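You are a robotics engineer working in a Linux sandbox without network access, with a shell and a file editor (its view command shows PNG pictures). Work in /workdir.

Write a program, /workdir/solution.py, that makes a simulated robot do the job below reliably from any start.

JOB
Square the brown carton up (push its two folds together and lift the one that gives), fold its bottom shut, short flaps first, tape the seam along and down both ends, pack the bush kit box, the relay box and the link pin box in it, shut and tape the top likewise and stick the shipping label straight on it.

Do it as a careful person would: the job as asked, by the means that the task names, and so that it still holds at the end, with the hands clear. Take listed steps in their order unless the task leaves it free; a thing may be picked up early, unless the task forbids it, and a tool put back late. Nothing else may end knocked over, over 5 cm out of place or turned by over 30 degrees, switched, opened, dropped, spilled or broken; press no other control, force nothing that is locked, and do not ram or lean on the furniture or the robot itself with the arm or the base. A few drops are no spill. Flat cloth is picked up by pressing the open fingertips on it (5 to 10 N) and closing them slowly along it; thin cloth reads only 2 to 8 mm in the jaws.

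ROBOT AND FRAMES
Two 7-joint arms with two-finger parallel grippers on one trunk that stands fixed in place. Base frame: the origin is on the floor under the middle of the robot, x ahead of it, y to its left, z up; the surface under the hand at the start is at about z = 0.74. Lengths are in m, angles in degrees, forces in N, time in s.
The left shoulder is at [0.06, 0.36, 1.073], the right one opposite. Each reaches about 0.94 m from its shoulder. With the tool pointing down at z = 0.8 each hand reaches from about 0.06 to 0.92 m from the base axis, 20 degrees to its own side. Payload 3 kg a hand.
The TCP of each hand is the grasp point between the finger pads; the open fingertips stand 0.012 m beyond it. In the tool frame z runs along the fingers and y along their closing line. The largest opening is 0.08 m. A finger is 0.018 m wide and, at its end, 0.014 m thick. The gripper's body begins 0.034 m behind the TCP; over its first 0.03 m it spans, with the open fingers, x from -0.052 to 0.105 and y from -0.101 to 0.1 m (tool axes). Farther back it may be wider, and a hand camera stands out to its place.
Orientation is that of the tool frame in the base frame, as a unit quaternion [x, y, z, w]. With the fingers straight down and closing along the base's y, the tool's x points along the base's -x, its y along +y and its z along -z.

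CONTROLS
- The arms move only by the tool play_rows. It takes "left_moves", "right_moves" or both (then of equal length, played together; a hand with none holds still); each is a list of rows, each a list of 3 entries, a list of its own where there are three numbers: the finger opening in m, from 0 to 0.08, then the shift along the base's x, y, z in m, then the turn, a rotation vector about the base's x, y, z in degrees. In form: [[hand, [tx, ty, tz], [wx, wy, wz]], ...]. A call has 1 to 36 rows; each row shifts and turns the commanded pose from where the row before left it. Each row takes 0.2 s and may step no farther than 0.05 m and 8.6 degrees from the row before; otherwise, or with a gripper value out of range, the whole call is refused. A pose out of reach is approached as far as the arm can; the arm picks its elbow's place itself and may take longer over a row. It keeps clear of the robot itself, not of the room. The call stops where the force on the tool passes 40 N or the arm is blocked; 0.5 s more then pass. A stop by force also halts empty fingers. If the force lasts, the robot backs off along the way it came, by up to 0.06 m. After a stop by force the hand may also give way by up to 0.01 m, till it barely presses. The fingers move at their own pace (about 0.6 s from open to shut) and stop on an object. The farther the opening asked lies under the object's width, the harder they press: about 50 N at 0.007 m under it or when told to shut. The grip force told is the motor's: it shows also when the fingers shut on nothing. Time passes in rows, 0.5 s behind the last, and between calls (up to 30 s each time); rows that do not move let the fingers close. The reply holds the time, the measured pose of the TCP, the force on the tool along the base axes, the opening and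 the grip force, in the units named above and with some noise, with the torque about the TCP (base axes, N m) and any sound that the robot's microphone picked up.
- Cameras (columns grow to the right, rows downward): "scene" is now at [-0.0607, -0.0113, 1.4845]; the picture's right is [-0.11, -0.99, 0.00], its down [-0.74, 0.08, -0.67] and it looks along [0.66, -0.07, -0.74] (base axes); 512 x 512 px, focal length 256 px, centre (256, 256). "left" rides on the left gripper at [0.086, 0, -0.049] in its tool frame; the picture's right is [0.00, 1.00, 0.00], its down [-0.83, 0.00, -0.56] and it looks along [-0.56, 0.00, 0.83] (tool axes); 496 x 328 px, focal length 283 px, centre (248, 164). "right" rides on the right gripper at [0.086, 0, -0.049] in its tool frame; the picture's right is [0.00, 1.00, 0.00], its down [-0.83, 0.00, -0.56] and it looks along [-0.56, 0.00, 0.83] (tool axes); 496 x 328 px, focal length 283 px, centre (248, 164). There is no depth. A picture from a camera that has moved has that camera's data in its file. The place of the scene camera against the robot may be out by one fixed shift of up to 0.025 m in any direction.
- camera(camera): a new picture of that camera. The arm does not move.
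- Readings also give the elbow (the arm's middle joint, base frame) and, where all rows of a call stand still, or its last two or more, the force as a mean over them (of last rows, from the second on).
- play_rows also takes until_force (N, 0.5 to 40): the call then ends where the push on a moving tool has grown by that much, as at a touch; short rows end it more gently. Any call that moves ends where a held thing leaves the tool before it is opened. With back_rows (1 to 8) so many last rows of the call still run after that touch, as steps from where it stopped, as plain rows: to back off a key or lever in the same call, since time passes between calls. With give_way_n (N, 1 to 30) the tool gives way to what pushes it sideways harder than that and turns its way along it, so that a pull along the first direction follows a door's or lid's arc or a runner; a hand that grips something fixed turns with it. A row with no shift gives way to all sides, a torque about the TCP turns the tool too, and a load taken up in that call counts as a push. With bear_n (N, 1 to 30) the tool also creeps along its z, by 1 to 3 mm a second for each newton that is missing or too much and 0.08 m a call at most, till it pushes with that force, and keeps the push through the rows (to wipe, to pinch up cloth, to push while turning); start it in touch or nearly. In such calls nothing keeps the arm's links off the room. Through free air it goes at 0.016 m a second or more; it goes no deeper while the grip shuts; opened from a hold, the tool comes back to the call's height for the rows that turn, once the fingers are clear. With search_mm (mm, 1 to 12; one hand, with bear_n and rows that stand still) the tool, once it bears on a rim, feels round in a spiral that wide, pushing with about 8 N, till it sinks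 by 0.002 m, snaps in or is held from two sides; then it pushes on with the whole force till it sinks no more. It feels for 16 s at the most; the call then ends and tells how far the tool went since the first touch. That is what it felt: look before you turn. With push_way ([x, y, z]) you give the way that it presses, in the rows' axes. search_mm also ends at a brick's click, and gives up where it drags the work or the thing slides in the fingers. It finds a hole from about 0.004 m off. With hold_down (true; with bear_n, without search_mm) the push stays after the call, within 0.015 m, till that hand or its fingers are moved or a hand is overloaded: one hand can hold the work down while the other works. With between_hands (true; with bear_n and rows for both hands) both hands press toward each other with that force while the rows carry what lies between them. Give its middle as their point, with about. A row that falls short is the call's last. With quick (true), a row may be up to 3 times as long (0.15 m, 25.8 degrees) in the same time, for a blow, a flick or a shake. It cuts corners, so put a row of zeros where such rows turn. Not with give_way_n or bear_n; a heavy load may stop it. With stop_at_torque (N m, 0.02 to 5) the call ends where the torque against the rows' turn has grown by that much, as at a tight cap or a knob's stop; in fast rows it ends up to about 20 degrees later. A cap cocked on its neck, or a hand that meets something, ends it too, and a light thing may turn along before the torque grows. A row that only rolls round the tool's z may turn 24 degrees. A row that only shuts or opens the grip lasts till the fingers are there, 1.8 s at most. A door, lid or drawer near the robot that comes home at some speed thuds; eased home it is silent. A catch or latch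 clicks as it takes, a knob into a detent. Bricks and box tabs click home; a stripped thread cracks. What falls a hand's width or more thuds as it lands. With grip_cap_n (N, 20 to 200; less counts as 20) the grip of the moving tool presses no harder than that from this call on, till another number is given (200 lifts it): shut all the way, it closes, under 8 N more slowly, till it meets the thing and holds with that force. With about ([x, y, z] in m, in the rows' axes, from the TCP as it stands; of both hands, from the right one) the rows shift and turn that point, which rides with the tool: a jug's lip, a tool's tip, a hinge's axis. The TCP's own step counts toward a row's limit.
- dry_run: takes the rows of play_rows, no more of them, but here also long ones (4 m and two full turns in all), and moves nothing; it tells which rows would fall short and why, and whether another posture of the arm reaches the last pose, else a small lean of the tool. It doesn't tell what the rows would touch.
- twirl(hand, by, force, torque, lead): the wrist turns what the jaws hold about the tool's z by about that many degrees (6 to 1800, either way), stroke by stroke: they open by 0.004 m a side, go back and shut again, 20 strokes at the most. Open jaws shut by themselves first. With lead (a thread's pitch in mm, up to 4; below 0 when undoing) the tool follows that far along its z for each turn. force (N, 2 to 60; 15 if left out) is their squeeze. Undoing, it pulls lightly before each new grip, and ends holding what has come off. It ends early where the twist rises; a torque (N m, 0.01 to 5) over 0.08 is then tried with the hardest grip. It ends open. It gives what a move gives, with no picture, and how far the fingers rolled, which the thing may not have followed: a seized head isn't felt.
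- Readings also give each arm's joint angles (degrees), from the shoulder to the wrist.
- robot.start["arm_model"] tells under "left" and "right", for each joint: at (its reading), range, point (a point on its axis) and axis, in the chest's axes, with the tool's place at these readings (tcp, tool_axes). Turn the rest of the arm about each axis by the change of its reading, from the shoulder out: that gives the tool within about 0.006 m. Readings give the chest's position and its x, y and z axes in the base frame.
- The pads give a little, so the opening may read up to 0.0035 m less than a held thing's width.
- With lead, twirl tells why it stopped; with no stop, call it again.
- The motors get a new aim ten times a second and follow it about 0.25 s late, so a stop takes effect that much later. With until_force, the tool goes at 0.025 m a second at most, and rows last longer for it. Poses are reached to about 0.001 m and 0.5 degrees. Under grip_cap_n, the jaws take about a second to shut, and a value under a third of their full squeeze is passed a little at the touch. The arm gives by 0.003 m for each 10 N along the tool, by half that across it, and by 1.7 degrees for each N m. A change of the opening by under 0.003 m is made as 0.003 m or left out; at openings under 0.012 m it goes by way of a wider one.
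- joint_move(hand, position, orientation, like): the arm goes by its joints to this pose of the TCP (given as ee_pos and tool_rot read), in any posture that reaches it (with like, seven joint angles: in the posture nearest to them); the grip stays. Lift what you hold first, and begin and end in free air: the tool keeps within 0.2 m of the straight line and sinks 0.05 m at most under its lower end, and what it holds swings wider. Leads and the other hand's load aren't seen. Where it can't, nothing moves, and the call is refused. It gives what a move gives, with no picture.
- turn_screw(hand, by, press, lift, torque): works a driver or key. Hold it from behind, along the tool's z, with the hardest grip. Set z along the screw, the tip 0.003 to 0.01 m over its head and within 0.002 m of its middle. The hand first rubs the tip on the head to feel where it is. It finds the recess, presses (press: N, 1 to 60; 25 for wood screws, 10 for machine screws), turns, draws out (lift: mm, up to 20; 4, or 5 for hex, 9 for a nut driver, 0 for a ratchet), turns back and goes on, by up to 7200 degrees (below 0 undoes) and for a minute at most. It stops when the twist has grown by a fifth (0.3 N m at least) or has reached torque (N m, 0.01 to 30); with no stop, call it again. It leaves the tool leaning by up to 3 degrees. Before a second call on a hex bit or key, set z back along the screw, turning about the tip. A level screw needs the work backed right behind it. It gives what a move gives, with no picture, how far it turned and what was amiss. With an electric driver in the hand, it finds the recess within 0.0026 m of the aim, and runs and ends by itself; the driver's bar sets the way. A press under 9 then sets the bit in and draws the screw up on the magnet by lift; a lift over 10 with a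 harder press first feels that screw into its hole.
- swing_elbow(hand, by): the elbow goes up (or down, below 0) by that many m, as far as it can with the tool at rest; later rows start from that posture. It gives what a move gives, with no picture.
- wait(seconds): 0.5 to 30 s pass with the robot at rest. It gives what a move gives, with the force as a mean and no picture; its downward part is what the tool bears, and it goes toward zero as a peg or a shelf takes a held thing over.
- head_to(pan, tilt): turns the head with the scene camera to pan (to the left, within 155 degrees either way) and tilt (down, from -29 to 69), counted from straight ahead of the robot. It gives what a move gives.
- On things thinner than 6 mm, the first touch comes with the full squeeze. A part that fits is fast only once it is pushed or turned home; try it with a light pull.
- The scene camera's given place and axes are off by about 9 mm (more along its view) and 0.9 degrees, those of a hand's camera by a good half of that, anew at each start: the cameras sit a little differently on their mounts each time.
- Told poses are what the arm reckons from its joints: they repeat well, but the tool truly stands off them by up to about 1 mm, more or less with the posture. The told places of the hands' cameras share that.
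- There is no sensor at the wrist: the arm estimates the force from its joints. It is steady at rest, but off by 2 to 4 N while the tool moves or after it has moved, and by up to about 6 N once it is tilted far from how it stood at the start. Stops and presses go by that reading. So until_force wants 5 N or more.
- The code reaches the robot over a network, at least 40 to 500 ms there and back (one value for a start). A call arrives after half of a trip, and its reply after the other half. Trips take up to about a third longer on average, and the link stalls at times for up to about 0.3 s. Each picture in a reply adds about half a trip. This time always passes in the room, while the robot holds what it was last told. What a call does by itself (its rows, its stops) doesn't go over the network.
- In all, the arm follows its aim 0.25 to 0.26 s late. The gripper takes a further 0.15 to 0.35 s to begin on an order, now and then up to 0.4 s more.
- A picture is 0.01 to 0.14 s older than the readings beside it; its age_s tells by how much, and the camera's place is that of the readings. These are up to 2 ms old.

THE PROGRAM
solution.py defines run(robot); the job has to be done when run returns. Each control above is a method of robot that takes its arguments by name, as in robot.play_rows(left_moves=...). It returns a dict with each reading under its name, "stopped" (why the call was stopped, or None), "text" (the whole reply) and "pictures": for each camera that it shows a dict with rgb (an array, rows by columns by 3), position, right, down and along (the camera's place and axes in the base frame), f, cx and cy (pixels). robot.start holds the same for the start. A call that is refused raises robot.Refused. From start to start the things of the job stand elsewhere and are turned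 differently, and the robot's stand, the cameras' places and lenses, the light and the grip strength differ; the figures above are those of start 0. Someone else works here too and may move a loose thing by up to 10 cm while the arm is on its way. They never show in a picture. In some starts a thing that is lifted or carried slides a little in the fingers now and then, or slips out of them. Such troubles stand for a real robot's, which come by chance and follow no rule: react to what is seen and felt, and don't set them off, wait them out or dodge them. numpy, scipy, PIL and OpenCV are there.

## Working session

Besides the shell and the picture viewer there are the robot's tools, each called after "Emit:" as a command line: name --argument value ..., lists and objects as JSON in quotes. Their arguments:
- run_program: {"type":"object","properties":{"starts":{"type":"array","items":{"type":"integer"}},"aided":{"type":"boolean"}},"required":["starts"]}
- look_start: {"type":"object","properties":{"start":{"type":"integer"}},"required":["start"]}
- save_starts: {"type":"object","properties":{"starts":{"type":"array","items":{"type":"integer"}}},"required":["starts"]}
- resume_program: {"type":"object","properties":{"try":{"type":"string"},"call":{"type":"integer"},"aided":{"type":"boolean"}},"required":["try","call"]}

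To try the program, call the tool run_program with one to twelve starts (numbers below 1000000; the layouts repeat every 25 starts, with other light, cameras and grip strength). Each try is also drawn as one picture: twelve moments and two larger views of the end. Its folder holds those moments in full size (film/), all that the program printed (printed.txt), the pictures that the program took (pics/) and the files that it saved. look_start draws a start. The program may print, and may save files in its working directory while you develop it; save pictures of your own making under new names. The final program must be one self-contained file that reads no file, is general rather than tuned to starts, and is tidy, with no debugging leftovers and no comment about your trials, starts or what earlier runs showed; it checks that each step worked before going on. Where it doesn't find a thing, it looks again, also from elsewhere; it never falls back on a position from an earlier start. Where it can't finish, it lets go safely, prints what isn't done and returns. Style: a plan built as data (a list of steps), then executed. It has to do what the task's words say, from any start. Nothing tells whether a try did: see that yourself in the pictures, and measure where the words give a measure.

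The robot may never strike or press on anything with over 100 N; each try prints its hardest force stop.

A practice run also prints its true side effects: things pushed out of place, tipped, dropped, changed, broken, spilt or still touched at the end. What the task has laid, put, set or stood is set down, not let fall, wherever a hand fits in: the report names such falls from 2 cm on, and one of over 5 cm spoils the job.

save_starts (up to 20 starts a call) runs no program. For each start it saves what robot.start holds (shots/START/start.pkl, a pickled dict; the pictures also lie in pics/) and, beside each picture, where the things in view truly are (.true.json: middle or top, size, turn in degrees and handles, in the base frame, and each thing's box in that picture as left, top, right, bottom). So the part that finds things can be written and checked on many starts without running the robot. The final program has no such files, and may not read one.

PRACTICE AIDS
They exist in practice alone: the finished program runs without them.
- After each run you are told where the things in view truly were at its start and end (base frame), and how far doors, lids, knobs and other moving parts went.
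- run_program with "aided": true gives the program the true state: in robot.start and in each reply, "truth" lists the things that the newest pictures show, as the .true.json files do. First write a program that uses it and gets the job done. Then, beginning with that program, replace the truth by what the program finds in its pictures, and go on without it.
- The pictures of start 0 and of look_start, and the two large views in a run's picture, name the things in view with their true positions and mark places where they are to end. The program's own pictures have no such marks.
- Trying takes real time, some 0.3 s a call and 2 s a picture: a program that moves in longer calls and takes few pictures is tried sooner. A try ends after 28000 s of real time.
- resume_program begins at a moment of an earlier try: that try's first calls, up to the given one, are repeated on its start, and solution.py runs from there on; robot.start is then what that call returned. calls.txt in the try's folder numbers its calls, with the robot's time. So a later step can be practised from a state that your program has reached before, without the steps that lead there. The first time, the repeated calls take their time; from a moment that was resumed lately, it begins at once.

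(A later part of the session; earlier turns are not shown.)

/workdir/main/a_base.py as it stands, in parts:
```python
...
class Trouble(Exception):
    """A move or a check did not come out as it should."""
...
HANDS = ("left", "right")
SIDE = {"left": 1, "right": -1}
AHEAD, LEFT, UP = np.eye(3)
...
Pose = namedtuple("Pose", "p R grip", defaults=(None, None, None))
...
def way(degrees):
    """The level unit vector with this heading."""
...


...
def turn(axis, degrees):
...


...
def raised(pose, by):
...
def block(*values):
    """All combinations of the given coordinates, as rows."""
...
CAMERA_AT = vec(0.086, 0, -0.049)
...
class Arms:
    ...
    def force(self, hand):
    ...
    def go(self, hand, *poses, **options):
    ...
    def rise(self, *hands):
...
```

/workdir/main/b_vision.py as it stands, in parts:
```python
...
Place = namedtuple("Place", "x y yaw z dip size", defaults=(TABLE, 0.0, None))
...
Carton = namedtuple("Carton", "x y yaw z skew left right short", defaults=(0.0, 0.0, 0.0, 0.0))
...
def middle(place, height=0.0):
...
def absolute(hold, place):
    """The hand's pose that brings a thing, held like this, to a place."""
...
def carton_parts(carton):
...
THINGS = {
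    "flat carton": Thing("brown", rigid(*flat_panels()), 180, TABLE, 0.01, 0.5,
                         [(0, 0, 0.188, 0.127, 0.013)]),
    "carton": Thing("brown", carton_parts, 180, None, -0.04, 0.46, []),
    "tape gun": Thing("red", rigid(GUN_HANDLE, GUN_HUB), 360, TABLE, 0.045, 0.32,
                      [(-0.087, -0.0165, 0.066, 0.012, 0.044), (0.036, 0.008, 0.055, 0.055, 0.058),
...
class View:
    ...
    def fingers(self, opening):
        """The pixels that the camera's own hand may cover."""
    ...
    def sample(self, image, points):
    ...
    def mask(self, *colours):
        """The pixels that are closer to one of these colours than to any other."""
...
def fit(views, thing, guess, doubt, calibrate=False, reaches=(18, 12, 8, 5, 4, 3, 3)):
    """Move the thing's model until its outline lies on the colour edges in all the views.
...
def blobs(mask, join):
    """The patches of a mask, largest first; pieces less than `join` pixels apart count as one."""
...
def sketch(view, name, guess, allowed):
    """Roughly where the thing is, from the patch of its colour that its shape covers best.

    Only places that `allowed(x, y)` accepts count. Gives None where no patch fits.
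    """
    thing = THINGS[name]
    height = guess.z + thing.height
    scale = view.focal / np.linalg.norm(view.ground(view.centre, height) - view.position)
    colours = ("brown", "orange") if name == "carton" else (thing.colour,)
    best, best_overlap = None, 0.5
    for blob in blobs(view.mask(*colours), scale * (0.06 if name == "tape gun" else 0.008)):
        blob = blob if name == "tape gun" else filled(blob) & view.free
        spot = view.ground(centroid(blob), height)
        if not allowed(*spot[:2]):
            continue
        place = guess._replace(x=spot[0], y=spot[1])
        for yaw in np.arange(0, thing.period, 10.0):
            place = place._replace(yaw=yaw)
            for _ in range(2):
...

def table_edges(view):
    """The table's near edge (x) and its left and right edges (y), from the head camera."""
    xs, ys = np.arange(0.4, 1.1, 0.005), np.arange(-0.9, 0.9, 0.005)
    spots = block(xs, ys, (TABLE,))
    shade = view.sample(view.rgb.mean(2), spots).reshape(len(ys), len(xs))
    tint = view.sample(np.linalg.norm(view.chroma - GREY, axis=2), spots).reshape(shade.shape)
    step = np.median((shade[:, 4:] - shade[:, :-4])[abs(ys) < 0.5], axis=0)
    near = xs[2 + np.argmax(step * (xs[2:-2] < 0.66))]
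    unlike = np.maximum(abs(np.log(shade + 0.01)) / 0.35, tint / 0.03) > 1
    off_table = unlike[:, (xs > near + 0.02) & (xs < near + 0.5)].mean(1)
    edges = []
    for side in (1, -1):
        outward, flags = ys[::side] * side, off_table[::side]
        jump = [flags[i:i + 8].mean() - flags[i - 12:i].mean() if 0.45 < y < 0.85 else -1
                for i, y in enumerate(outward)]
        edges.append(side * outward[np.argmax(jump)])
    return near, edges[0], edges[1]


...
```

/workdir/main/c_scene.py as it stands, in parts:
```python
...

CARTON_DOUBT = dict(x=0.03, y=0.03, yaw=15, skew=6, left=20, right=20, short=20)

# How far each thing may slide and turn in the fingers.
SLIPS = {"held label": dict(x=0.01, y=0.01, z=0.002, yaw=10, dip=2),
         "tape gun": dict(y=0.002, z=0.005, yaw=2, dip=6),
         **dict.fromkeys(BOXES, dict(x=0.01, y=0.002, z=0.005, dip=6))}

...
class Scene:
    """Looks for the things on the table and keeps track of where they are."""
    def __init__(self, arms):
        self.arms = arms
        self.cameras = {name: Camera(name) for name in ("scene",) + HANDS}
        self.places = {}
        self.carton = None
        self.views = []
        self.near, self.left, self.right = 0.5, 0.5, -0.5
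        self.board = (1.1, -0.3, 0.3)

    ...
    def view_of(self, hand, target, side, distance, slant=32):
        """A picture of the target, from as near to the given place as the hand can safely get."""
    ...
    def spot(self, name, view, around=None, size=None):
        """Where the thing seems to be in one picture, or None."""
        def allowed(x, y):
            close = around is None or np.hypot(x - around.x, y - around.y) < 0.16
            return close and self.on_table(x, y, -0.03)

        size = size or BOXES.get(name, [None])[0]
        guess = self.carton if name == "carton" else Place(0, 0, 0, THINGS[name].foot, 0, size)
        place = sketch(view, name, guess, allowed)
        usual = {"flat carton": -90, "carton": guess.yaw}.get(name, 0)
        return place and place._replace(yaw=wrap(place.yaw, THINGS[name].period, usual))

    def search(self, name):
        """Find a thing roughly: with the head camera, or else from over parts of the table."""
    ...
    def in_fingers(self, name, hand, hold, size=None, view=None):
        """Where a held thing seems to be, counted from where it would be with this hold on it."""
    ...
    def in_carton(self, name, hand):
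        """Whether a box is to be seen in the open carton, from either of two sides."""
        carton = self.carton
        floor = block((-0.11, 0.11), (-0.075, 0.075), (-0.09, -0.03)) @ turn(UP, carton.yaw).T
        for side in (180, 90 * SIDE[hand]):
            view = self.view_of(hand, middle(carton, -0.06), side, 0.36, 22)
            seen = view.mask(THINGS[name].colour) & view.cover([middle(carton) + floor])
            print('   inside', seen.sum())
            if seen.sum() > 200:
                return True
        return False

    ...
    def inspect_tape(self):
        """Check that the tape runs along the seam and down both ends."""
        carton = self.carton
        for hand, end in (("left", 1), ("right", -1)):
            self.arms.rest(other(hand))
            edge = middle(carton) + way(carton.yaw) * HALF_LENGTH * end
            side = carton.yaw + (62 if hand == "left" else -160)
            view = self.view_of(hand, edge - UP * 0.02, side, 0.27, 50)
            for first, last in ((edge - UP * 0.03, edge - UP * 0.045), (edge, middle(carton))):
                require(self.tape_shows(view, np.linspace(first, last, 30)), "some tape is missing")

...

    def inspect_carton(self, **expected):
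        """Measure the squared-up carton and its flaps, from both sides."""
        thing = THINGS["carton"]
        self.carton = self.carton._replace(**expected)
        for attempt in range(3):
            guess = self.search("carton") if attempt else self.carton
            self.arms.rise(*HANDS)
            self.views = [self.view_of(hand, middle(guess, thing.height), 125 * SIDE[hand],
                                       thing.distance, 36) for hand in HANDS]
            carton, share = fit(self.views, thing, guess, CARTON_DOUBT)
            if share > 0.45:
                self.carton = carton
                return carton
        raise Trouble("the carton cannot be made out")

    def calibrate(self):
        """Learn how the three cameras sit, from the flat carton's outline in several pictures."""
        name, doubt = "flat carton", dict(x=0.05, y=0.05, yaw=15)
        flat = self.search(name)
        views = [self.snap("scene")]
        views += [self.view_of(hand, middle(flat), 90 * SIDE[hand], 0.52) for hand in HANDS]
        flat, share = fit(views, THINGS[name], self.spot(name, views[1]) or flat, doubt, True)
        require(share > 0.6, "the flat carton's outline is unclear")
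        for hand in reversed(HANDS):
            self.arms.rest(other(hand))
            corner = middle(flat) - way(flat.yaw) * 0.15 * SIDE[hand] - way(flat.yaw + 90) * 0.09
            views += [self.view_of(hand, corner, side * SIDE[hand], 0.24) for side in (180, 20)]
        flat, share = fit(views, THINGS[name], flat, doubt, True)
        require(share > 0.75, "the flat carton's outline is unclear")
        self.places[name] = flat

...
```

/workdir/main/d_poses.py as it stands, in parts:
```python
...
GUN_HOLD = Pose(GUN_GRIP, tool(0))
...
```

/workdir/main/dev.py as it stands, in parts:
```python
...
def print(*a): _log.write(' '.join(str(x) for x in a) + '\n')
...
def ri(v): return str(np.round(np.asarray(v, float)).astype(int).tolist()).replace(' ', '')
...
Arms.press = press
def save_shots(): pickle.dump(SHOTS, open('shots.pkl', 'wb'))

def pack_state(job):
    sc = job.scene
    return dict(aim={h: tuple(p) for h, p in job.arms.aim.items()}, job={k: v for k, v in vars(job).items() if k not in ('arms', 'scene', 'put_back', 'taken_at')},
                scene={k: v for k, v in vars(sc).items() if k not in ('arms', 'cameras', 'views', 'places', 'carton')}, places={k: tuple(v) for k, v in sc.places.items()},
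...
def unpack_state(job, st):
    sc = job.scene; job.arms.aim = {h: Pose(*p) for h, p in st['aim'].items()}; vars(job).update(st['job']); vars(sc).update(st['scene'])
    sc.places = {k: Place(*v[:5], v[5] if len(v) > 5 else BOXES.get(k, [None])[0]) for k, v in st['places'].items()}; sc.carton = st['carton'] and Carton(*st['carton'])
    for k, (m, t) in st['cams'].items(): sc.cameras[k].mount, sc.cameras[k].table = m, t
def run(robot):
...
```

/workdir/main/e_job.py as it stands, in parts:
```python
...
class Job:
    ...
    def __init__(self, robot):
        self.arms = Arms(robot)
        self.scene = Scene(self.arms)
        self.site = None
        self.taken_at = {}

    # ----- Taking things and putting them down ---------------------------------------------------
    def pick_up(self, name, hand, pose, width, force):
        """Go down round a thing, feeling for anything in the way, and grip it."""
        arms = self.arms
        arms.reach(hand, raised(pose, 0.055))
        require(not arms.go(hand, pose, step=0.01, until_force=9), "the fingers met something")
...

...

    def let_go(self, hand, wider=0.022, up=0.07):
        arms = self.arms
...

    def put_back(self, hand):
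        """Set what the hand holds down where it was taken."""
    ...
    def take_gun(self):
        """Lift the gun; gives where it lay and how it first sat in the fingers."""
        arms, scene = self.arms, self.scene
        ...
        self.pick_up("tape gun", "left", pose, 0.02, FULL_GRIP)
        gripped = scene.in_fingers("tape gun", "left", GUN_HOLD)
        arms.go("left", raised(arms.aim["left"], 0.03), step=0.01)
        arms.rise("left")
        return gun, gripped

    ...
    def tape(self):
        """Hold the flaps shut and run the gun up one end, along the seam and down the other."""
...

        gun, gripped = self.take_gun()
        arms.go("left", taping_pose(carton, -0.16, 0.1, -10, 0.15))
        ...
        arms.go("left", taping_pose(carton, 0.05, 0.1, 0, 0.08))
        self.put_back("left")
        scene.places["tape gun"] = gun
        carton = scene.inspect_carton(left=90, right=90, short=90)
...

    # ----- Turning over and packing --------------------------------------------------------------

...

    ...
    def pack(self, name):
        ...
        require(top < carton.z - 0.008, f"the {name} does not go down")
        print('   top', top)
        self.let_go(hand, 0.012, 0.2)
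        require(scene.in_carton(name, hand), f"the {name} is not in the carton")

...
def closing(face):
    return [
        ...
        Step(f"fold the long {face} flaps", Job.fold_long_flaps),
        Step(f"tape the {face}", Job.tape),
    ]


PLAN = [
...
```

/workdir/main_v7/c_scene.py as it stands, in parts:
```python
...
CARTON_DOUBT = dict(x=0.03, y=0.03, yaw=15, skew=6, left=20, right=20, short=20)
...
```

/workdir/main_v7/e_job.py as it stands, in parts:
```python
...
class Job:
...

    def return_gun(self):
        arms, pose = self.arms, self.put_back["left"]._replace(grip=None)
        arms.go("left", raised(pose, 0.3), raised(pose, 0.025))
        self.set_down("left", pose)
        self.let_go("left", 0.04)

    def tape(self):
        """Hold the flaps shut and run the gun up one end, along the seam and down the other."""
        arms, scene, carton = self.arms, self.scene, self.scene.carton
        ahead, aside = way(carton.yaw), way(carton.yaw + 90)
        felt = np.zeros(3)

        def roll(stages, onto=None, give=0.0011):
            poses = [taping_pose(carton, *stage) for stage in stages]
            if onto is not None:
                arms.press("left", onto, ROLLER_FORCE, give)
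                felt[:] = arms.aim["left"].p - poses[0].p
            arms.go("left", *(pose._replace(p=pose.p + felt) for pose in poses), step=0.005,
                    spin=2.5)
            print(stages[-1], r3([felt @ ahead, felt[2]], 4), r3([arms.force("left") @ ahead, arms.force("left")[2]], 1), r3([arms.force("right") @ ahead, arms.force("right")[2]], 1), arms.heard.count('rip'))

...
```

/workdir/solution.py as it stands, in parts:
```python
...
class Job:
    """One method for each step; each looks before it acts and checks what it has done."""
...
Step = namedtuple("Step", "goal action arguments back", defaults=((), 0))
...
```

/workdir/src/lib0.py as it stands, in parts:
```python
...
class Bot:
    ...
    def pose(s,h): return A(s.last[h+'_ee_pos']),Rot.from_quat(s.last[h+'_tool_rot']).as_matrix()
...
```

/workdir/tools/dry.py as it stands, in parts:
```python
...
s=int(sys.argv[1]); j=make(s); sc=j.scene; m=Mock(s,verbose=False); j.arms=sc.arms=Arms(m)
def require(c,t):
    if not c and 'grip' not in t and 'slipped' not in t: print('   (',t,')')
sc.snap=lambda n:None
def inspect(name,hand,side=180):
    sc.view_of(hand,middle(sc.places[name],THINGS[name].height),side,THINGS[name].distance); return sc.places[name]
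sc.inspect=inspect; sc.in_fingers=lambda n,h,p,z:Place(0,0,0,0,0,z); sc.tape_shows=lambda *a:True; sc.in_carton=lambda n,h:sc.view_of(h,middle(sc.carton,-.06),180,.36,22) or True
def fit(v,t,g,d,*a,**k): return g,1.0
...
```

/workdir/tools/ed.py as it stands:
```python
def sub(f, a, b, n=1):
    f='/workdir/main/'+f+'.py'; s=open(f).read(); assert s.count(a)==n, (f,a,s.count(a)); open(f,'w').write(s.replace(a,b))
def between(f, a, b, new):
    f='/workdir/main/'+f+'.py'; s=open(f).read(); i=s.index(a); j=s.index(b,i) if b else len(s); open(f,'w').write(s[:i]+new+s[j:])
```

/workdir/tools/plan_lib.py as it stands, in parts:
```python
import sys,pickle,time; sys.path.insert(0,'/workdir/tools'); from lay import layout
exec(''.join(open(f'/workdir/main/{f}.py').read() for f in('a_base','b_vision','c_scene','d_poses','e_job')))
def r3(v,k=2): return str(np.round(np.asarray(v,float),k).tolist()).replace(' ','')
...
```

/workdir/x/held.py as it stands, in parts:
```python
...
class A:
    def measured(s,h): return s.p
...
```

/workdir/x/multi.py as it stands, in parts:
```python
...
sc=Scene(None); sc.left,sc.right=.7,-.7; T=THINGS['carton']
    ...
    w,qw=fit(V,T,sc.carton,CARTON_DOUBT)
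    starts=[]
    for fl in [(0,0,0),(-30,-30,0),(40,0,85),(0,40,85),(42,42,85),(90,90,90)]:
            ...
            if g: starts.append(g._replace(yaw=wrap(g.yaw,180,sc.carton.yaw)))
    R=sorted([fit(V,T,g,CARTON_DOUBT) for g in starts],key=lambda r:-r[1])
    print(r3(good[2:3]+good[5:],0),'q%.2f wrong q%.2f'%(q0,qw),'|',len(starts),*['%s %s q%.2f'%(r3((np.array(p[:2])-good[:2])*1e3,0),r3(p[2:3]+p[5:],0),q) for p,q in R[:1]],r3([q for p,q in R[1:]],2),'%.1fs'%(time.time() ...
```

```bash
cd /workdir && python - <<'E'
exec(open('tools/ed.py').read())
sub('b_vision','''    colours = ("brown", "orange") if name == "carton" else (thing.colour,)
''','')
sub('b_vision','blobs(view.mask(*colours), scale','blobs(view.mask(thing.colour), scale')
sub('b_vision','''def table_edges(view):''','''def placings(views, carton):
    """The two places round about where the carton's corners fall best on its colour."""
    corners = np.vstack(carton_parts(carton._replace(x=0, y=0, yaw=0)))
    corners += 0.1 * (corners.mean(0) - corners)
    masks = [cv2.blur(np.float32(view.mask("brown", "orange")), (7, 7)) for view in views]
    offsets = np.arange(-0.165, 0.17, 0.015)
    spots = block(carton.x + offsets, carton.y + offsets, (0,))
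    found = []
    for yaw in carton.yaw + np.arange(-90, 90, 10):
        points = np.vstack(spots[:, None] + corners @ turn(UP, yaw).T)
        hits = sum(view.sample(mask, points) for view, mask in zip(views, masks))
        scores = hits.reshape(len(spots), -1).mean(1)
        x, y, _ = spots[scores.argmax()]
        found.append((scores.max(), carton._replace(x=x, y=y, yaw=yaw)))
    return [place for _, place in sorted(found)[-2:]]


def table_edges(view):''')
sub('c_scene','''        guess = self.carton if name == "carton" else Place(0, 0, 0, THINGS[name].foot, 0, size)
        place = sketch(view, name, guess, allowed)
        usual = {"flat carton": -90, "carton": guess.yaw}.get(name, 0)
''','''        place = sketch(view, name, Place(0, 0, 0, THINGS[name].foot, 0, size), allowed)
        usual = -90 if name == "flat carton" else 0
''')
between('c_scene','    def inspect_carton(','    def calibrate(','''    def inspect_carton(self, **expected):
        """Measure the squared-up carton and its flaps from both sides, however it stands."""
        thing = THINGS["carton"]
        guess = self.carton = self.carton._replace(**expected)
        for side, farther in ((125, 0.0), (150, 0.06), (105, 0.03)):
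            self.arms.rise(*HANDS)
            views = [self.view_of(hand, middle(guess, thing.height), side * SIDE[hand],
                                  thing.distance + farther, 36) for hand in HANDS]
            fits = [fit(views, thing, guess, CARTON_DOUBT)]
            if fits[0][1] < 0.64:
                fits += [fit(views, thing, place, CARTON_DOUBT) for flaps in FLAP_STATES
                         for place in placings(views, Carton(*guess[:4], 0, *flaps))]
            carton, share = max(fits, key=lambda result: result[1])
            if share > 0.52:
                self.carton = carton
                return carton
        raise Trouble("the carton cannot be made out")

''')
sub('c_scene','short=20)\n','''short=20)

# The ways in which the left, the right and the short flaps may stand.
FLAP_STATES = [(0, 0, 0), (-40, -40, 0), (0, 0, 50), (40, 0, 85), (0, 40, 85), (42, 42, 85),
               (90, 90, 90)]
''')
sub('c_scene','        self.views = []\n','')
s=open('x/multi.py').read()
i=s.index('    starts=[]'); j=s.index('    R=sorted')
s=s[:i]+"    starts=[p for fl in FLAP_STATES for p in placings(V,Carton(*sc.carton[:4],0,*fl))]\n"+s[j:].replace('R[1:]]','R[1:5]]')
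open('x/multi.py','w').write(s)
E
python x/multi.py 083_start0; python x/multi.py 079_start4;  python x/multi.py 075_start4
```

```text
17 17
[52.0,0.0,1.0,1.0] q0.81 wrong q0.26 | 14 [-0.0,-0.0] [52.0,0.0,1.0,1.0] q0.81 [0.81,0.69,0.66,0.66] 2.1s
[90.0,1.0,2.0,2.0] q0.80 wrong q0.17 | 14 [-0.0,-0.0] [90.0,1.0,2.0,2.0] q0.81 [0.81,0.58,0.58,0.58] 1.9s
[90.0,39.0,2.0,109.0] q0.66 wrong q0.15 | 14 [-0.0,0.0] [90.0,39.0,2.0,97.0] q0.67 [0.63,0.62,0.57,0.55] 1.9s
[25.0,43.0,1.0,124.0] q0.74 wrong q0.16 | 14 [-0.0,-0.0] [25.0,42.0,1.0,83.0] q0.74 [0.68,0.61,0.61,0.58] 2.2s
[26.0,48.0,43.0,81.0] q0.78 wrong q0.09 | 14 [0.0,0.0] [26.0,47.0,43.0,81.0] q0.78 [0.78,0.78,0.65,0.64] 2.1s
[25.0,88.0,87.0,86.0] q0.77 wrong q0.08 | 14 [0.0,0.0] [25.0,88.0,87.0,86.0] q0.77 [0.77,0.76,0.63,0.61] 2.0s
[-0.0,2.0,3.0,3.0] q0.92 wrong q0.31 | 14 [-0.0,-0.0] [-0.0,2.0,3.0,3.0] q0.92 [0.92,0.91,0.91,0.8] 1.9s
[0.0,-46.0,-47.0,4.0] q0.74 wrong q0.12 | 14 [-0.0,0.0] [0.0,-46.0,-47.0,4.0] q0.74 [0.63,0.59,0.52,0.45] 2.2s
[180.0,-9.0,-7.0,3.0] q0.86 wrong q0.19 | 14 [-0.0,-0.0] [180.0,-9.0,-7.0,3.0] q0.87 [0.86,0.86,0.86,0.73] 2.1s
[90.0,19.0,-7.0,2.0] q0.79 wrong q0.09 | 14 [-0.0,-0.0] [90.0,7.0,-8.0,86.0] q0.62 [0.61,0.26,0.24,0.23] 2.3s
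[90.0,37.0,-7.0,108.0] q0.69 wrong q0.13 | 14 [0.0,0.0] [90.0,36.0,-7.0,51.0] q0.63 [0.62,0.45,0.43,0.43] 2.0s
[25.0,34.0,-7.0,120.0] q0.71 wrong q0.12 | 14 [-1.0,-0.0] [25.0,34.0,-7.0,83.0] q0.74 [0.74,0.74,0.74,0.72] 2.2s
[25.0,41.0,39.0,84.0] q0.81 wrong q0.10 | 14 [0.0,-0.0] [25.0,40.0,39.0,84.0] q0.81 [0.81,0.81,0.81,0.79] 2.0s
[26.0,88.0,88.0,87.0] q0.76 wrong q0.07 | 14 [0.0,0.0] [25.0,93.0,88.0,87.0] q0.78 [0.77,0.76,0.63,0.62] 2.2s
13 5
[26.0,63.0,36.0,83.0] q0.66 wrong q0.12 | 14 [-0.0,0.0] [26.0,61.0,36.0,83.0] q0.66 [0.66,0.59,0.53,0.53] 2.5s
[10.0,72.0,32.0,84.0] q0.09 wrong q0.05 | 14 [298.0,134.0] [43.0,87.0,88.0,84.0] q0.46 [0.3,0.29,0.21,0.19] 2.5s
[-59.0,43.0,20.0,83.0] q0.27 wrong q0.30 | 14 [68.0,-39.0] [42.0,88.0,88.0,81.0] q0.45 [0.45,0.45,0.28,0.24] 2.3s
[-59.0,43.0,18.0,83.0] q0.25 wrong q0.34 | 14 [66.0,-35.0] [42.0,87.0,88.0,81.0] q0.47 [0.46,0.22,0.22,0.17] 2.7s
[10.0,72.0,32.0,83.0] q0.09 wrong q0.05 | 14 [301.0,134.0] [42.0,88.0,88.0,66.0] q0.52 [0.49,0.48,0.42,0.31] 2.4sTraceback (most recent call last):
  File "/workdir/x/multi.py", line 5, in <module>
    S,cams=load(run); import glob; st=pickle.load(open(sorted(glob.glob(f'/workdir/runs/{run}/state*.pkl'),key=os.path.getmtime)[-1],'rb'))
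                                                       ~~~~~~~~~~~~~~~~~~~~~~~~~~~~~~~~~~~~~~~~~~~~~~~~~~~~~~~~~~~~~~~~~~~~~~~~~^^^^
IndexError: list index out of range
```

```bash
cd /workdir && python - <<'E'
exec(open('tools/ed.py').read())
between('c_scene','            fits = [fit(views, thing, guess, CARTON_DOUBT)]','            if share > 0.52','''            carton, share = fit(views, thing, guess, CARTON_DOUBT)
            for flaps in [guess[5:]] + FLAP_STATES if share < 0.64 else []:
                for place in placings(views, Carton(*guess[:4], 0, *flaps)):
                    place, matched = fit(views, thing, place, CARTON_DOUBT)
                    if matched > share + 0.05:
                        carton, share = place, matched
''')
between('e_job','''        arms = self.arms
        arms.go(hand, raised(pose, -0.006)''','    def let_go','''        arms, above = self.arms, np.inf
        for _ in range(3):
            arms.go(hand, raised(pose, -0.006)._replace(grip=None), step=0.005, until_force=6)
            before, above = above, arms.measured(hand).p[2] - pose.p[2]
            if above < 0.008 or before - above < 0.006:
                break
        return above

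''')
sub('e_job',"        print('   top', top)\n",""); sub('c_scene',"            print('   inside', seen.sum())\n","")
sub('e_job','        self.taken_at = {}\n','        self.gun_home = None\n        self.taken_at = {}\n')
sub('e_job','"""Lift the gun; gives where it lay and how it first sat in the fingers."""','"""Lift the gun; gives how it first sat in the fingers."""')
sub('e_job','''        gripped = scene.in_fingers("tape gun", "left", GUN_HOLD)
''','''        self.gun_home = self.gun_home or gun
        self.taken_at["left"] = absolute(GUN_HOLD, self.gun_home)
        gripped = scene.in_fingers("tape gun", "left", GUN_HOLD)
''')
sub('e_job','return gun, gripped','return gripped'); sub('e_job','gun, gripped = self.take_gun()','gripped = self.take_gun()')
between('e_job','''        self.put_back("left")
        scene.places["tape gun"] = gun''','    # ----- Turning over','''
    def return_gun(self):
        """Lay the gun where it first lay; if it has fallen elsewhere, fetch it from there."""
        home = self.gun_home
        for _ in range(2):
            if "left" in self.taken_at:
                self.put_back("left")
                self.scene.places["tape gun"] = home
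            gun = self.scene.inspect("tape gun", "left")
            if np.linalg.norm(middle(gun) - middle(home)) < 0.025 and abs(gun.yaw - home.yaw) < 15:
                return
            self.take_gun()
        raise Trouble("the gun is not in its place")

    def check_tape(self):
        carton = self.scene.inspect_carton(left=90, right=90, short=90)
        require(min(carton.left, carton.right) > 75, "the tape does not hold the flaps")
        self.scene.inspect_tape()

''')
sub('e_job','''        Step(f"tape the {face}", Job.tape),
''','''        Step(f"tape the {face}", Job.tape),
        Step("put the tape gun back", Job.return_gun),
        Step(f"make sure of the {face} tape", Job.check_tape, back=2),
''')
sub('c_scene','''            view = self.view_of(hand, edge - UP * 0.02, side, 0.27, 50)
''','''            view = self.view_of(hand, edge - UP * 0.02, side, 0.27, 50)
            require((view.position - edge) @ way(carton.yaw) * end > 0.03, "an end is out of sight")
''')
sub('dev',"def save_shots()","""_down = Job.set_down
def set_down(self, hand, pose):
    above = _down(self, hand, pose); print('   down %.0f mm' % (above * 1e3), ri(self.arms.force(hand))); return above
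Job.set_down = set_down
_shows = Scene.tape_shows
def tape_shows(self, view, points):
    w = view.chroma[..., 0] - view.chroma[..., 2]; a = way(self.carton.yaw + 90) * 0.042; on, l, r = (view.sample(w, points + a * s) for s in (0, 1, -1))
    print('   tape %.3f' % np.median(on - (l + r) / 2)); return _shows(self, view, points)
Scene.tape_shows = tape_shows
def save_shots()""")
sub('dev',"'put_back', 'taken_at')},","'put_back', 'taken_at', 'gun_home')}, home=job.gun_home and tuple(job.gun_home), taken={h: tuple(p) for h, p in job.taken_at.items()},")
sub('dev',"vars(sc).update(st['scene'])\n","vars(sc).update(st['scene'])\n    job.gun_home = st.get('home') and Place(*st['home']); job.taken_at = {h: Pose(*p) for h, p in st.get('taken', {}).items()}\n")
s=open('tools/dry.py').read()
s=s.replace("lambda n,h,p,z:Place(0,0,0,0,0,z)","lambda n,h,p,z=None,view=None:Place(0,0,0,0,0,z)").replace("sc.snap=lambda n:None","sc.snap=lambda n:type('V',(),{'position':j.arms.measured(n).p+j.arms.measured(n).R@CAMERA_AT}) if n!='scene' else None")
s=s.replace("def require(c,t):\n    if not c and","def require(c,t):\n    if not c and 'fingers' not in t and 'cut' not in t and 'between' not in t and")
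open('tools/dry.py','w').write(s)
E
for s in 0 5 9 12; do echo "== $s"; python tools/dry.py $s 2>&1 | grep -v "^[0-9]* [a-z][a-z]\|hand/hand\|flange/hand" | cut -c1-110 | head -14; done
```

```text
== 0
155 l m 0 e32 z1.00 [-1,70,11,37,88,60,119]  <<<
156 l m 0 e0 z1.00 [-1,66,12,43,89,59,119]  <<<
157 l m 2 e0 z1.00 [-2,64,13,47,90,59,117]  <<<
158 l m 3 e0 z1.00 [-2,62,13,50,91,59,115]  <<<
159 l m 5 e0 z1.00 [-3,60,14,54,92,58,114]  <<<
250 l m 4 e0 z0.85 [29,30,-4,93,2,58,115]  <<<
251 l m 4 e0 z0.93 [30,37,-5,95,4,49,114]  <<<
252 l m 5 e0 z0.82 [34,49,-9,92,11,40,110]  <<<
373 l m 0 e15 z0.92 [2,82,8,25,91,61,119]  <<<
374 l m 3 e0 z0.92 [0,75,9,37,93,61,116]  <<<
421 r m 0 e6 z0.89 [42,40,4,110,50,-22,55]  <<<
444 1019.0000000000479
== 5
127 l m 5 e0 z1.00 [12,0,34,140,156,53,0]  <<<
252 l m 0 e4 z0.85 [34,29,-4,95,2,57,119]  <<<
253 l m 0 e2 z0.93 [37,36,-6,97,5,48,118]  <<<
254 l m 1 e0 z0.82 [41,48,-11,95,13,39,113]  <<<
255 l m 5 e0 z0.82 [41,48,-11,95,13,39,113]  <<<
256 l m 3 e0 z0.85 [46,29,-17,94,10,58,115]  <<<
257 l m 2 e0 z1.01 [47,25,-19,88,9,68,116]  <<<
345 l m 4 e0 z0.93 [20,11,24,141,156,61,-8]  <<<
423 r m 0 e33 z0.89 [43,33,-2,128,25,-27,80]  <<<
446 1023.2000000000484
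== 9
 25 l m 5 e60 z1.01 [40,70,0,12,0,95,-54]  <<<
 26 l m 5 e53 z0.85 [40,90,0,12,0,77,-54]  <<<
 27 l m 5 e48 z0.82 [40,92,0,12,0,74,-54]  <<<
 28 l m 5 e44 z0.81 [39,92,0,12,0,75,-55]  <<<
 29 l m 5 e23 z0.84 [39,88,0,12,0,79,-55]  <<<
 30 l m 5 e37 z0.89 [39,70,0,12,0,96,-55]  <<<
152 l m 0 e36 z1.00 [5,71,14,34,87,54,119]  <<<
153 l m 0 e0 z1.00 [4,68,15,40,89,53,119]  <<<
154 l m 2 e0 z1.00 [3,65,16,45,90,53,116]  <<<
155 l m 4 e0 z1.00 [2,63,16,49,91,52,115]  <<<
247 l m 0 e4 z0.85 [34,35,-4,84,3,61,119]  <<<
248 l m 0 e2 z0.93 [36,42,-6,86,5,52,118]  <<<
249 l m 0 e0 z0.82 [40,53,-11,84,13,44,114]  <<<
250 l m 4 e0 z0.82 [41,54,-12,84,13,44,114]  <<<
== 12
259 l m 3 e0 z0.85 [30,24,-4,103,2,54,115]  <<<
260 l m 3 e0 z0.93 [31,31,-5,105,4,44,114]  <<<
261 l m 4 e0 z0.82 [35,44,-9,102,11,35,110]  <<<
339 l m 3 e0 z1.01 [15,-46,15,170,131,56,36]  <<<
427 r m 0 e12 z0.98 [61,35,-20,88,163,-17,-52]  <<<
430 r m 0 e0 z0.89 [71,44,-28,96,147,-5,-27]  <<<
436 r m 5 e0 z0.95 [60,13,-11,102,145,-27,-39] gap 0.005 fore/hand <<<
453 1044.0000000000516
```

```bash
cd /workdir && cat > tools/S <<'E'
#!/usr/bin/env python
"""S RUN: the notable lines of each start's log"""
import sys,glob,re
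for d in sorted(glob.glob(f'/workdir/runs/{sys.argv[1]}*')):
    L=open(d+'/log.txt').read().split('\n'); print('==',d.split('/')[-1],*[l.strip() for l in L if 'site' in l][:1]); step=''; tape=[]; down=[]; q=[]; n=0
    for l in L:
        if l.startswith('['): step=l.split(']')[0]+']'; continue
        t=l.strip()
        if t.startswith('tape'): tape.append(t[6:9]); continue
        if t.startswith('down'): down.append(t.split()[1]); continue
        if t.startswith('fit carton'): q.append(re.search(r' q(\S+)',t)[1]); continue
        if t.startswith('fit') and 'err' in t:
            e=list(map(float,t.split('err')[1].split()))
            if max(abs(e[0]),abs(e[1]))<4.5 or step=='[0]': continue
        elif t.startswith('held'):
            v=eval(re.findall(r'\[.*?\]',t)[0]); a=eval(re.findall(r'\[.*?\]',t)[1])
            if max(map(abs,a))<3 and max(map(abs,v))<8: continue
        elif t.startswith('press'):
            if len(t.split(' r [')[0].split())<9: continue
        elif t.endswith('heard snap') or t.endswith('heard rip, snap') or t.startswith(('site','Could','fit')) or not t: continue
        elif t.startswith('label'):
            last=t; continue
        n+=1
        if n<int(sys.argv[2] if len(sys.argv)>2 else 14) or t.startswith(('end','DONE','GAVE')): print(' ',step,t.replace('stopped in ','').replace('the commanded pose is now the measured one','')[:150])
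    print('  tape',*tape,'| down',*down,'|',[l.strip() for l in L if l.startswith('   label')][-1:],'| fits',len(q))
E
chmod +x tools/S; tools/B tries=6
```

```text
(no output)
```

Emit:
run_program --starts '[1,2,3,5]' --aided true

```text
start 1: the program ran to its end; ended at 1072 s after 556 calls; force stops 0; side effects: none; picture: runs/085_start1/film.png
truly, at the start (base frame, m): brown carton middle [0.707, 0.104, 0.742], turned -92.0 degrees; bush kit box middle [0.68, -0.255, 0.758], turned -146.0 degrees; brown carton inside top [0.662, 0.106, 0.818], turned -92.0 degrees; relay box middle [0.68, 0.294, 0.758], turned -75.0 degrees; link pin box middle [0.918, 0.277, 0.755], turned 4.0 degrees; shipping label middle [0.803, -0.258, 0.815], turned -80.0 degrees; brown carton right bottom flap middle [0.614, -0.077, 0.744], turned to -0.0 degrees (shut 90.0, open 0.0); brown carton back bottom flap middle [0.612, -0.042, 0.751], turned to 0.0 degrees (shut 90.0, open 0.0); brown carton right wall middle [0.699, -0.081, 0.744], turned to 2.0 degrees (shut 90.0, open 0.0); brown carton left bottom flap middle [0.623, 0.143, 0.748], turned to 0.0 degrees (shut 90.0, open 0.0); brown carton back wall middle [0.7, -0.046, 0.751], turned to 178.0 degrees (shut 90.0, open 0.0); brown carton front bottom flap middle [0.618, 0.108, 0.742], turned to 0.0 degrees (shut 90.0, open 0.0); label feeder middle [0.829, -0.254, 0.777], turned -80.0 degrees; brown carton left wall middle [0.708, 0.139, 0.748], turned to 2.0 degrees (shut 90.0, open 0.0); brown carton right top flap middle [0.784, -0.084, 0.744], turned to -0.0 degrees (shut 90.0, open 0.0); brown carton back top flap middle [0.789, -0.049, 0.751], turned to 0.0 degrees (shut 90.0, open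 0.0)
truly, at the end (base frame, m): brown carton middle [0.709, 0.032, 0.792], turned -154.0 degrees; shipping label middle [0.66, 0.132, 0.845], turned -64.0 degrees; brown carton back top flap middle [0.662, 0.138, 0.843], turned to 90.2 degrees (shut 90.0, open 0.0); brown carton back wall middle [0.646, 0.172, 0.792], turned to 88.8 degrees (shut 90.0, open 0.0)
truly, parts that move: brown carton right bottom flap turns from 90 (shut) to 0 (open) degrees: -0 at the start, -0 to 92.8 on the way, 89.7 at the end; brown carton back bottom flap turns from 90 (shut) to 0 (open) degrees: 0 at the start, -1.1 to 90.3 on the way, 90.1 at the end; brown carton right wall turns from 90 (shut) to 0 (open) degrees: 2 at the start, 2 to 135 on the way, 91.2 at the end; brown carton left bottom flap turns from 90 (shut) to 0 (open) degrees: 0 at the start, 0 to 94.6 on the way, 89.7 at the end; brown carton back wall turns from 90 (shut) to 0 (open) degrees: 178 at the start, 45 to 178 on the way, 88.8 at the end; brown carton front bottom flap turns from 90 (shut) to 0 (open) degrees: 0 at the start, 0 to 90.3 on the way, 90 at the end; brown carton left wall turns from 90 (shut) to 0 (open) degrees: 2 at the start, 2 to 135 on the way, 91.2 at the end; brown carton right top flap turns from 90 (shut) to 0 (open) degrees: -0 at the start, -0 to 93 on the way, 89.9 at the end

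start 2: the program ran to its end; ended at 1010 s after 502 calls; force stops 0; side effects: none; picture: runs/085_start2/film.png
truly, at the start (base frame, m): bush kit box middle [0.64, -0.34, 0.758], turned 31.0 degrees; brown carton inside top [0.666, 0.006, 0.818], turned -110.0 degrees; relay box middle [0.593, 0.193, 0.758], turned -116.0 degrees; link pin box middle [0.7, 0.194, 0.755], turned -161.0 degrees; shipping label middle [0.825, -0.307, 0.815], turned -117.0 degrees; brown carton right wall middle [0.643, -0.183, 0.744], turned to 2.0 degrees (shut 90.0, open 0.0); brown carton back wall middle [0.656, -0.15, 0.751], turned to 178.0 degrees (shut 90.0, open 0.0); brown carton right top flap middle [0.723, -0.213, 0.744], turned to -0.0 degrees (shut 90.0, open 0.0); brown carton right bottom flap middle [0.564, -0.153, 0.744], turned to -0.0 degrees (shut 90.0, open 0.0); brown carton back top flap middle [0.739, -0.181, 0.751], turned to 0.0 degrees (shut 90.0, open 0.0); brown carton back bottom flap middle [0.572, -0.119, 0.751], turned to 0.0 degrees (shut 90.0, open 0.0); brown carton left bottom flap middle [0.641, 0.053, 0.748], turned to 0.0 degrees (shut 90.0, open 0.0); label feeder middle [0.848, -0.319, 0.777], turned -117.0 degrees; brown carton front bottom flap middle [0.625, 0.021, 0.742], turned to 0.0 degrees (shut 90.0, open 0.0); brown carton left wall middle [0.72, 0.023, 0.748], turned to 2.0 degrees (shut 90.0, open 0.0); brown carton front top flap middle [0.791, -0.041, 0.742], turned to 0.0 degrees (shut 90.0, open 0.0)
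truly, at the end (base frame, m): brown carton middle [0.702, -0.025, 0.792], turned -155.0 degrees; shipping label middle [0.65, 0.076, 0.845], turned -65.0 degrees
truly, parts that move: brown carton right wall turns from 90 (shut) to 0 (open) degrees: 2 at the start, 2 to 135 on the way, 89.5 at the end; brown carton back wall turns from 90 (shut) to 0 (open) degrees: 178 at the start, 45 to 178 on the way, 90.5 at the end; brown carton right top flap turns from 90 (shut) to 0 (open) degrees: -0 at the start, -0 to 94.1 on the way, 89.9 at the end; brown carton right bottom flap turns from 90 (shut) to 0 (open) degrees: -0 at the start, -0 to 92.2 on the way, 89.7 at the end; brown carton back top flap turns from 90 (shut) to 0 (open) degrees: 0 at the start, -45.8 to 90.3 on the way, 90.2 at the end; brown carton back bottom flap turns from 90 (shut) to 0 (open) degrees: 0 at the start, -1.4 to 90.3 on the way, 90 at the end; brown carton left bottom flap turns from 90 (shut) to 0 (open) degrees: 0 at the start, 0 to 95.2 on the way, 89.7 at the end; brown carton front bottom flap turns from 90 (shut) to 0 (open) degrees: 0 at the start, -1.2 to 90.3 on the way, 90 at the end

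start 3: the program ran to its end; ended at 264 s after 119 calls; force stops 0; side effects: none; picture: runs/085_start3/film.png
truly, at the start (base frame, m): brown carton middle [0.759, -0.018, 0.742], turned -93.0 degrees; bush kit box middle [0.616, -0.405, 0.758], turned -141.0 degrees; brown carton inside top [0.715, -0.015, 0.818], turned -93.0 degrees; relay box middle [0.592, 0.153, 0.758], turned -124.0 degrees; link pin box middle [0.803, 0.136, 0.755], turned -1.0 degrees; shipping label middle [0.761, -0.36, 0.815], turned -107.0 degrees; brown carton left bottom flap middle [0.676, 0.022, 0.748], turned to 0.0 degrees (shut 90.0, open 0.0); brown carton right bottom flap middle [0.665, -0.198, 0.744], turned to -0.0 degrees (shut 90.0, open 0.0); red tape gun middle [0.777, 0.301, 0.769], turned 13.0 degrees; brown carton back bottom flap middle [0.663, -0.163, 0.751], turned to 0.0 degrees (shut 90.0, open 0.0); brown carton front bottom flap middle [0.671, -0.013, 0.742], turned to 0.0 degrees (shut 90.0, open 0.0); brown carton left wall middle [0.761, 0.017, 0.748], turned to 2.0 degrees (shut 90.0, open 0.0); label feeder middle [0.786, -0.367, 0.777], turned -107.0 degrees; brown carton back wall middle [0.751, -0.168, 0.751], turned to 178.0 degrees (shut 90.0, open 0.0)
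truly, at the end (base frame, m): bush kit box middle [0.659, -0.582, 0.758], turned -90.0 degrees; brown carton inside top [0.715, -0.015, 0.818], turned -93.0 degrees; relay box middle [0.661, 0.495, 0.758], turned 180.0 degrees; link pin box middle [0.759, 0.495, 0.755], turned -90.0 degrees; shipping label middle [0.761, -0.36, 0.815], turned -107.0 degrees; label feeder middle [0.786, -0.367, 0.777], turned -107.0 degrees
truly, parts that move: brown carton left bottom flap turns from 90 (shut) to 0 (open) degrees: 0 at the start, 0 to 0 on the way, 0 at the end; brown carton right bottom flap turns from 90 (shut) to 0 (open) degrees: -0 at the start, -0 to -0 on the way, -0 at the end; brown carton back bottom flap turns from 90 (shut) to 0 (open) degrees: 0 at the start, 0 to 0 on the way, 0 at the end; brown carton front bottom flap turns from 90 (shut) to 0 (open) degrees: 0 at the start, 0 to 0 on the way, 0 at the end; brown carton left wall turns from 90 (shut) to 0 (open) degrees: 2 at the start, 2 to 2 on the way, 2 at the end; brown carton back wall turns from 90 (shut) to 0 (open) degrees: 178 at the start, 178 to 178 on the way, 178 at the end; brown carton left top flap turns from 90 (shut) to 0 (open) degrees: 0 at the start, 0 to 0 on the way, 0 at the end; brown carton front top flap turns from 90 (shut) to 0 (open) degrees: 0 at the start, 0 to 0 on the way, 0 at the end

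start 5: the program ran to its end; ended at 1071 s after 549 calls; force stops 0; side effects: none; picture: runs/085_start5/film.png
truly, at the start (base frame, m): brown carton middle [0.732, 0.006, 0.742], turned -104.0 degrees; bush kit box middle [0.716, -0.376, 0.758], turned -42.0 degrees; brown carton inside top [0.689, 0.017, 0.818], turned -104.0 degrees; relay box middle [0.681, 0.198, 0.758], turned 94.0 degrees; link pin box middle [0.77, 0.194, 0.755], turned 25.0 degrees; shipping label middle [0.853, -0.294, 0.815], turned -112.0 degrees; brown carton back bottom flap middle [0.609, -0.118, 0.751], turned to 0.0 degrees (shut 90.0, open 0.0); red tape gun middle [0.76, 0.341, 0.769], turned 11.0 degrees; brown carton back wall middle [0.695, -0.139, 0.751], turned to 178.0 degrees (shut 90.0, open 0.0); brown carton left bottom flap middle [0.658, 0.061, 0.748], turned to 0.0 degrees (shut 90.0, open 0.0); brown carton front bottom flap middle [0.646, 0.028, 0.742], turned to 0.0 degrees (shut 90.0, open 0.0); brown carton back top flap middle [0.781, -0.161, 0.751], turned to 0.0 degrees (shut 90.0, open 0.0); brown carton left wall middle [0.74, 0.04, 0.748], turned to 2.0 degrees (shut 90.0, open 0.0); label feeder middle [0.877, -0.304, 0.777], turned -112.0 degrees; brown carton left top flap middle [0.823, 0.019, 0.748], turned to 0.0 degrees (shut 90.0, open 0.0); brown carton front top flap middle [0.818, -0.016, 0.742], turned to 0.0 degrees (shut 90.0, open 0.0)
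truly, at the end (base frame, m): brown carton middle [0.671, -0.078, 0.792], turned -155.0 degrees; shipping label middle [0.623, 0.023, 0.845], turned -65.0 degrees; red tape gun middle [0.756, 0.34, 0.769], turned 11.0 degrees
truly, parts that move: brown carton back bottom flap turns from 90 (shut) to 0 (open) degrees: 0 at the start, -1.5 to 90.3 on the way, 90.1 at the end; brown carton back wall turns from 90 (shut) to 0 (open) degrees: 178 at the start, 45 to 178 on the way, 89 at the end; brown carton left bottom flap turns from 90 (shut) to 0 (open) degrees: 0 at the start, 0 to 95.4 on the way, 89.7 at the end; brown carton front bottom flap turns from 90 (shut) to 0 (open) degrees: 0 at the start, -1.3 to 90.3 on the way, 90.2 at the end; brown carton back top flap turns from 90 (shut) to 0 (open) degrees: 0 at the start, -46.4 to 90.3 on the way, 90.2 at the end; brown carton left wall turns from 90 (shut) to 0 (open) degrees: 2 at the start, 2 to 135 on the way, 91 at the end; brown carton left top flap turns from 90 (shut) to 0 (open) degrees: 0 at the start, 0 to 94.1 on the way, 89.9 at the end; brown carton front top flap turns from 90 (shut) to 0 (open) degrees: 0 at the start, -46.3 to 90.3 on the way, 90.2 at the end
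```

```bash
cd /workdir && tools/S 085
```

```text
== 085_start1 site [0.68,0.1] table [0.58,0.7,-0.6] [0.98,-0.125,0.34]
  [0] TROUBLE #12 the flat carton's outline is unclear @ survey:1345,survey:1024
  [9] press l 6:0.5/22.0 12:4.1/22.0 15:4.4/22.0 18:5.8/22.2 19:5.7/22.2 21:6.0/22.2 22:6.5/22.2 r [-1,1,24] G47
  [14] held relay box [-7.0,-0.3,2.3] [0.0,9.2] q1.00
  [14] TROUBLE #294 the relay box has turned in the fingers @ pack:1746,require:19
  [16] held link pin box [0.5,0.0,8.5] [0.0,8.2] q0.73
  [22] #487 heard rip, snap, rip
  [27] DONE
  [27] end #556 t1072 real 1248
  tape .08 .15 .21 .17 .07 .15 .20 .17 | down -0 0 0 -0 2 -3 -4 31 -0 | ['label #554 [-2,-3,0] -0 0 [0.844, 0.845]'] | fits 15
== 085_start2 site [0.67,0.04] table [0.525,0.61,-0.695] [0.985,-0.235,0.235]
  [14] held relay box [-3.6,1.7,0.3] [0.0,6.7] q0.96
  [16] held link pin box [0.2,1.8,-3.6] [0.0,-5.0] q0.88
  [16] held link pin box [0.3,1.8,-3.9] [0.0,-6.0] q0.88
  [22] #434 heard snap, rip, snap
  [27] DONE
  [27] end #502 t1010 real 1185
  tape .07 .16 .21 .18 .09 .16 .20 .18 | down -1 0 -0 -0 -2 0 32 0 | ['label #500 [-2,0,0] 0 0 [0.844, 0.845]'] | fits 14
== 085_start3 site [0.63,-0.04] table [0.53,0.555,-0.74] [0.915,-0.36,0.11]
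  [1] #44 STOP row 5 (left hand): the held thing left the tool; the commanded pose is now the  [-2,0,0] [2,1,0]
  [1] TROUBLE #44 row 5 (left hand): the held thing left the tool;  @ clear_boxes:1413,set_aside:1400
  [2] REFUSED joint_move it found no way there; nothing moved
  [2] REFUSED joint_move it found no way there; nothing moved
  [2] REFUSED joint_move it found no way there; nothing moved
  [2] TROUBLE #94 the left arm finds no way: it found no way there; nothing moved @ slide_flat:1443,reach:340
  [2] REFUSED joint_move it found no way there; nothing moved
  [2] REFUSED joint_move it found no way there; nothing moved
  [2] REFUSED joint_move it found no way there; nothing moved
  [2] TROUBLE #102 the left arm finds no way: it found no way there; nothing moved @ slide_flat:1443,reach:340
  [2] REFUSED joint_move it found no way there; nothing moved
  [2] REFUSED joint_move it found no way there; nothing moved
  [2] REFUSED joint_move it found no way there; nothing moved
  [2] GAVE UP
  [2] end #119 t263 real 218
  tape | down 22 -1 0 1 | [] | fits 0
== 085_start5 site [0.64,-0.01] table [0.53,0.6,-0.7] [1.015,-0.185,0.285]
  [1] #59 heard thud
  [1] #59 STOP row 11 (right hand): the held thing left the tool; the commanded pose is now th [2,0,0] [1,0,1]
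  [1] TROUBLE #59 row 11 (right hand): the held thing left the tool;  @ clear_boxes:1413,set_aside:1400
  [14] #293 STOP row 22 (left hand): the arm was blocked (hand on something outside); the comman [3,1,-2] [0,1,0]
  [15] TROUBLE #306 the bush kit box is not in the fingers @ pack:1739,pick_up:1286
  [16] held link pin box [-2.4,0.3,-5.4] [0.0,-3.0] q0.89
  [22] #480 heard rip, snap, rip
  [27] DONE
  [27] end #549 t1071 real 1257
  tape .07 .16 .19 .17 .06 .16 .18 .17 | down -0 25 -1 0 -0 1 -4 35 -1 | ['label #547 [-1,-2,0] -1 0 [0.845, 0.845]'] | fits 15
```

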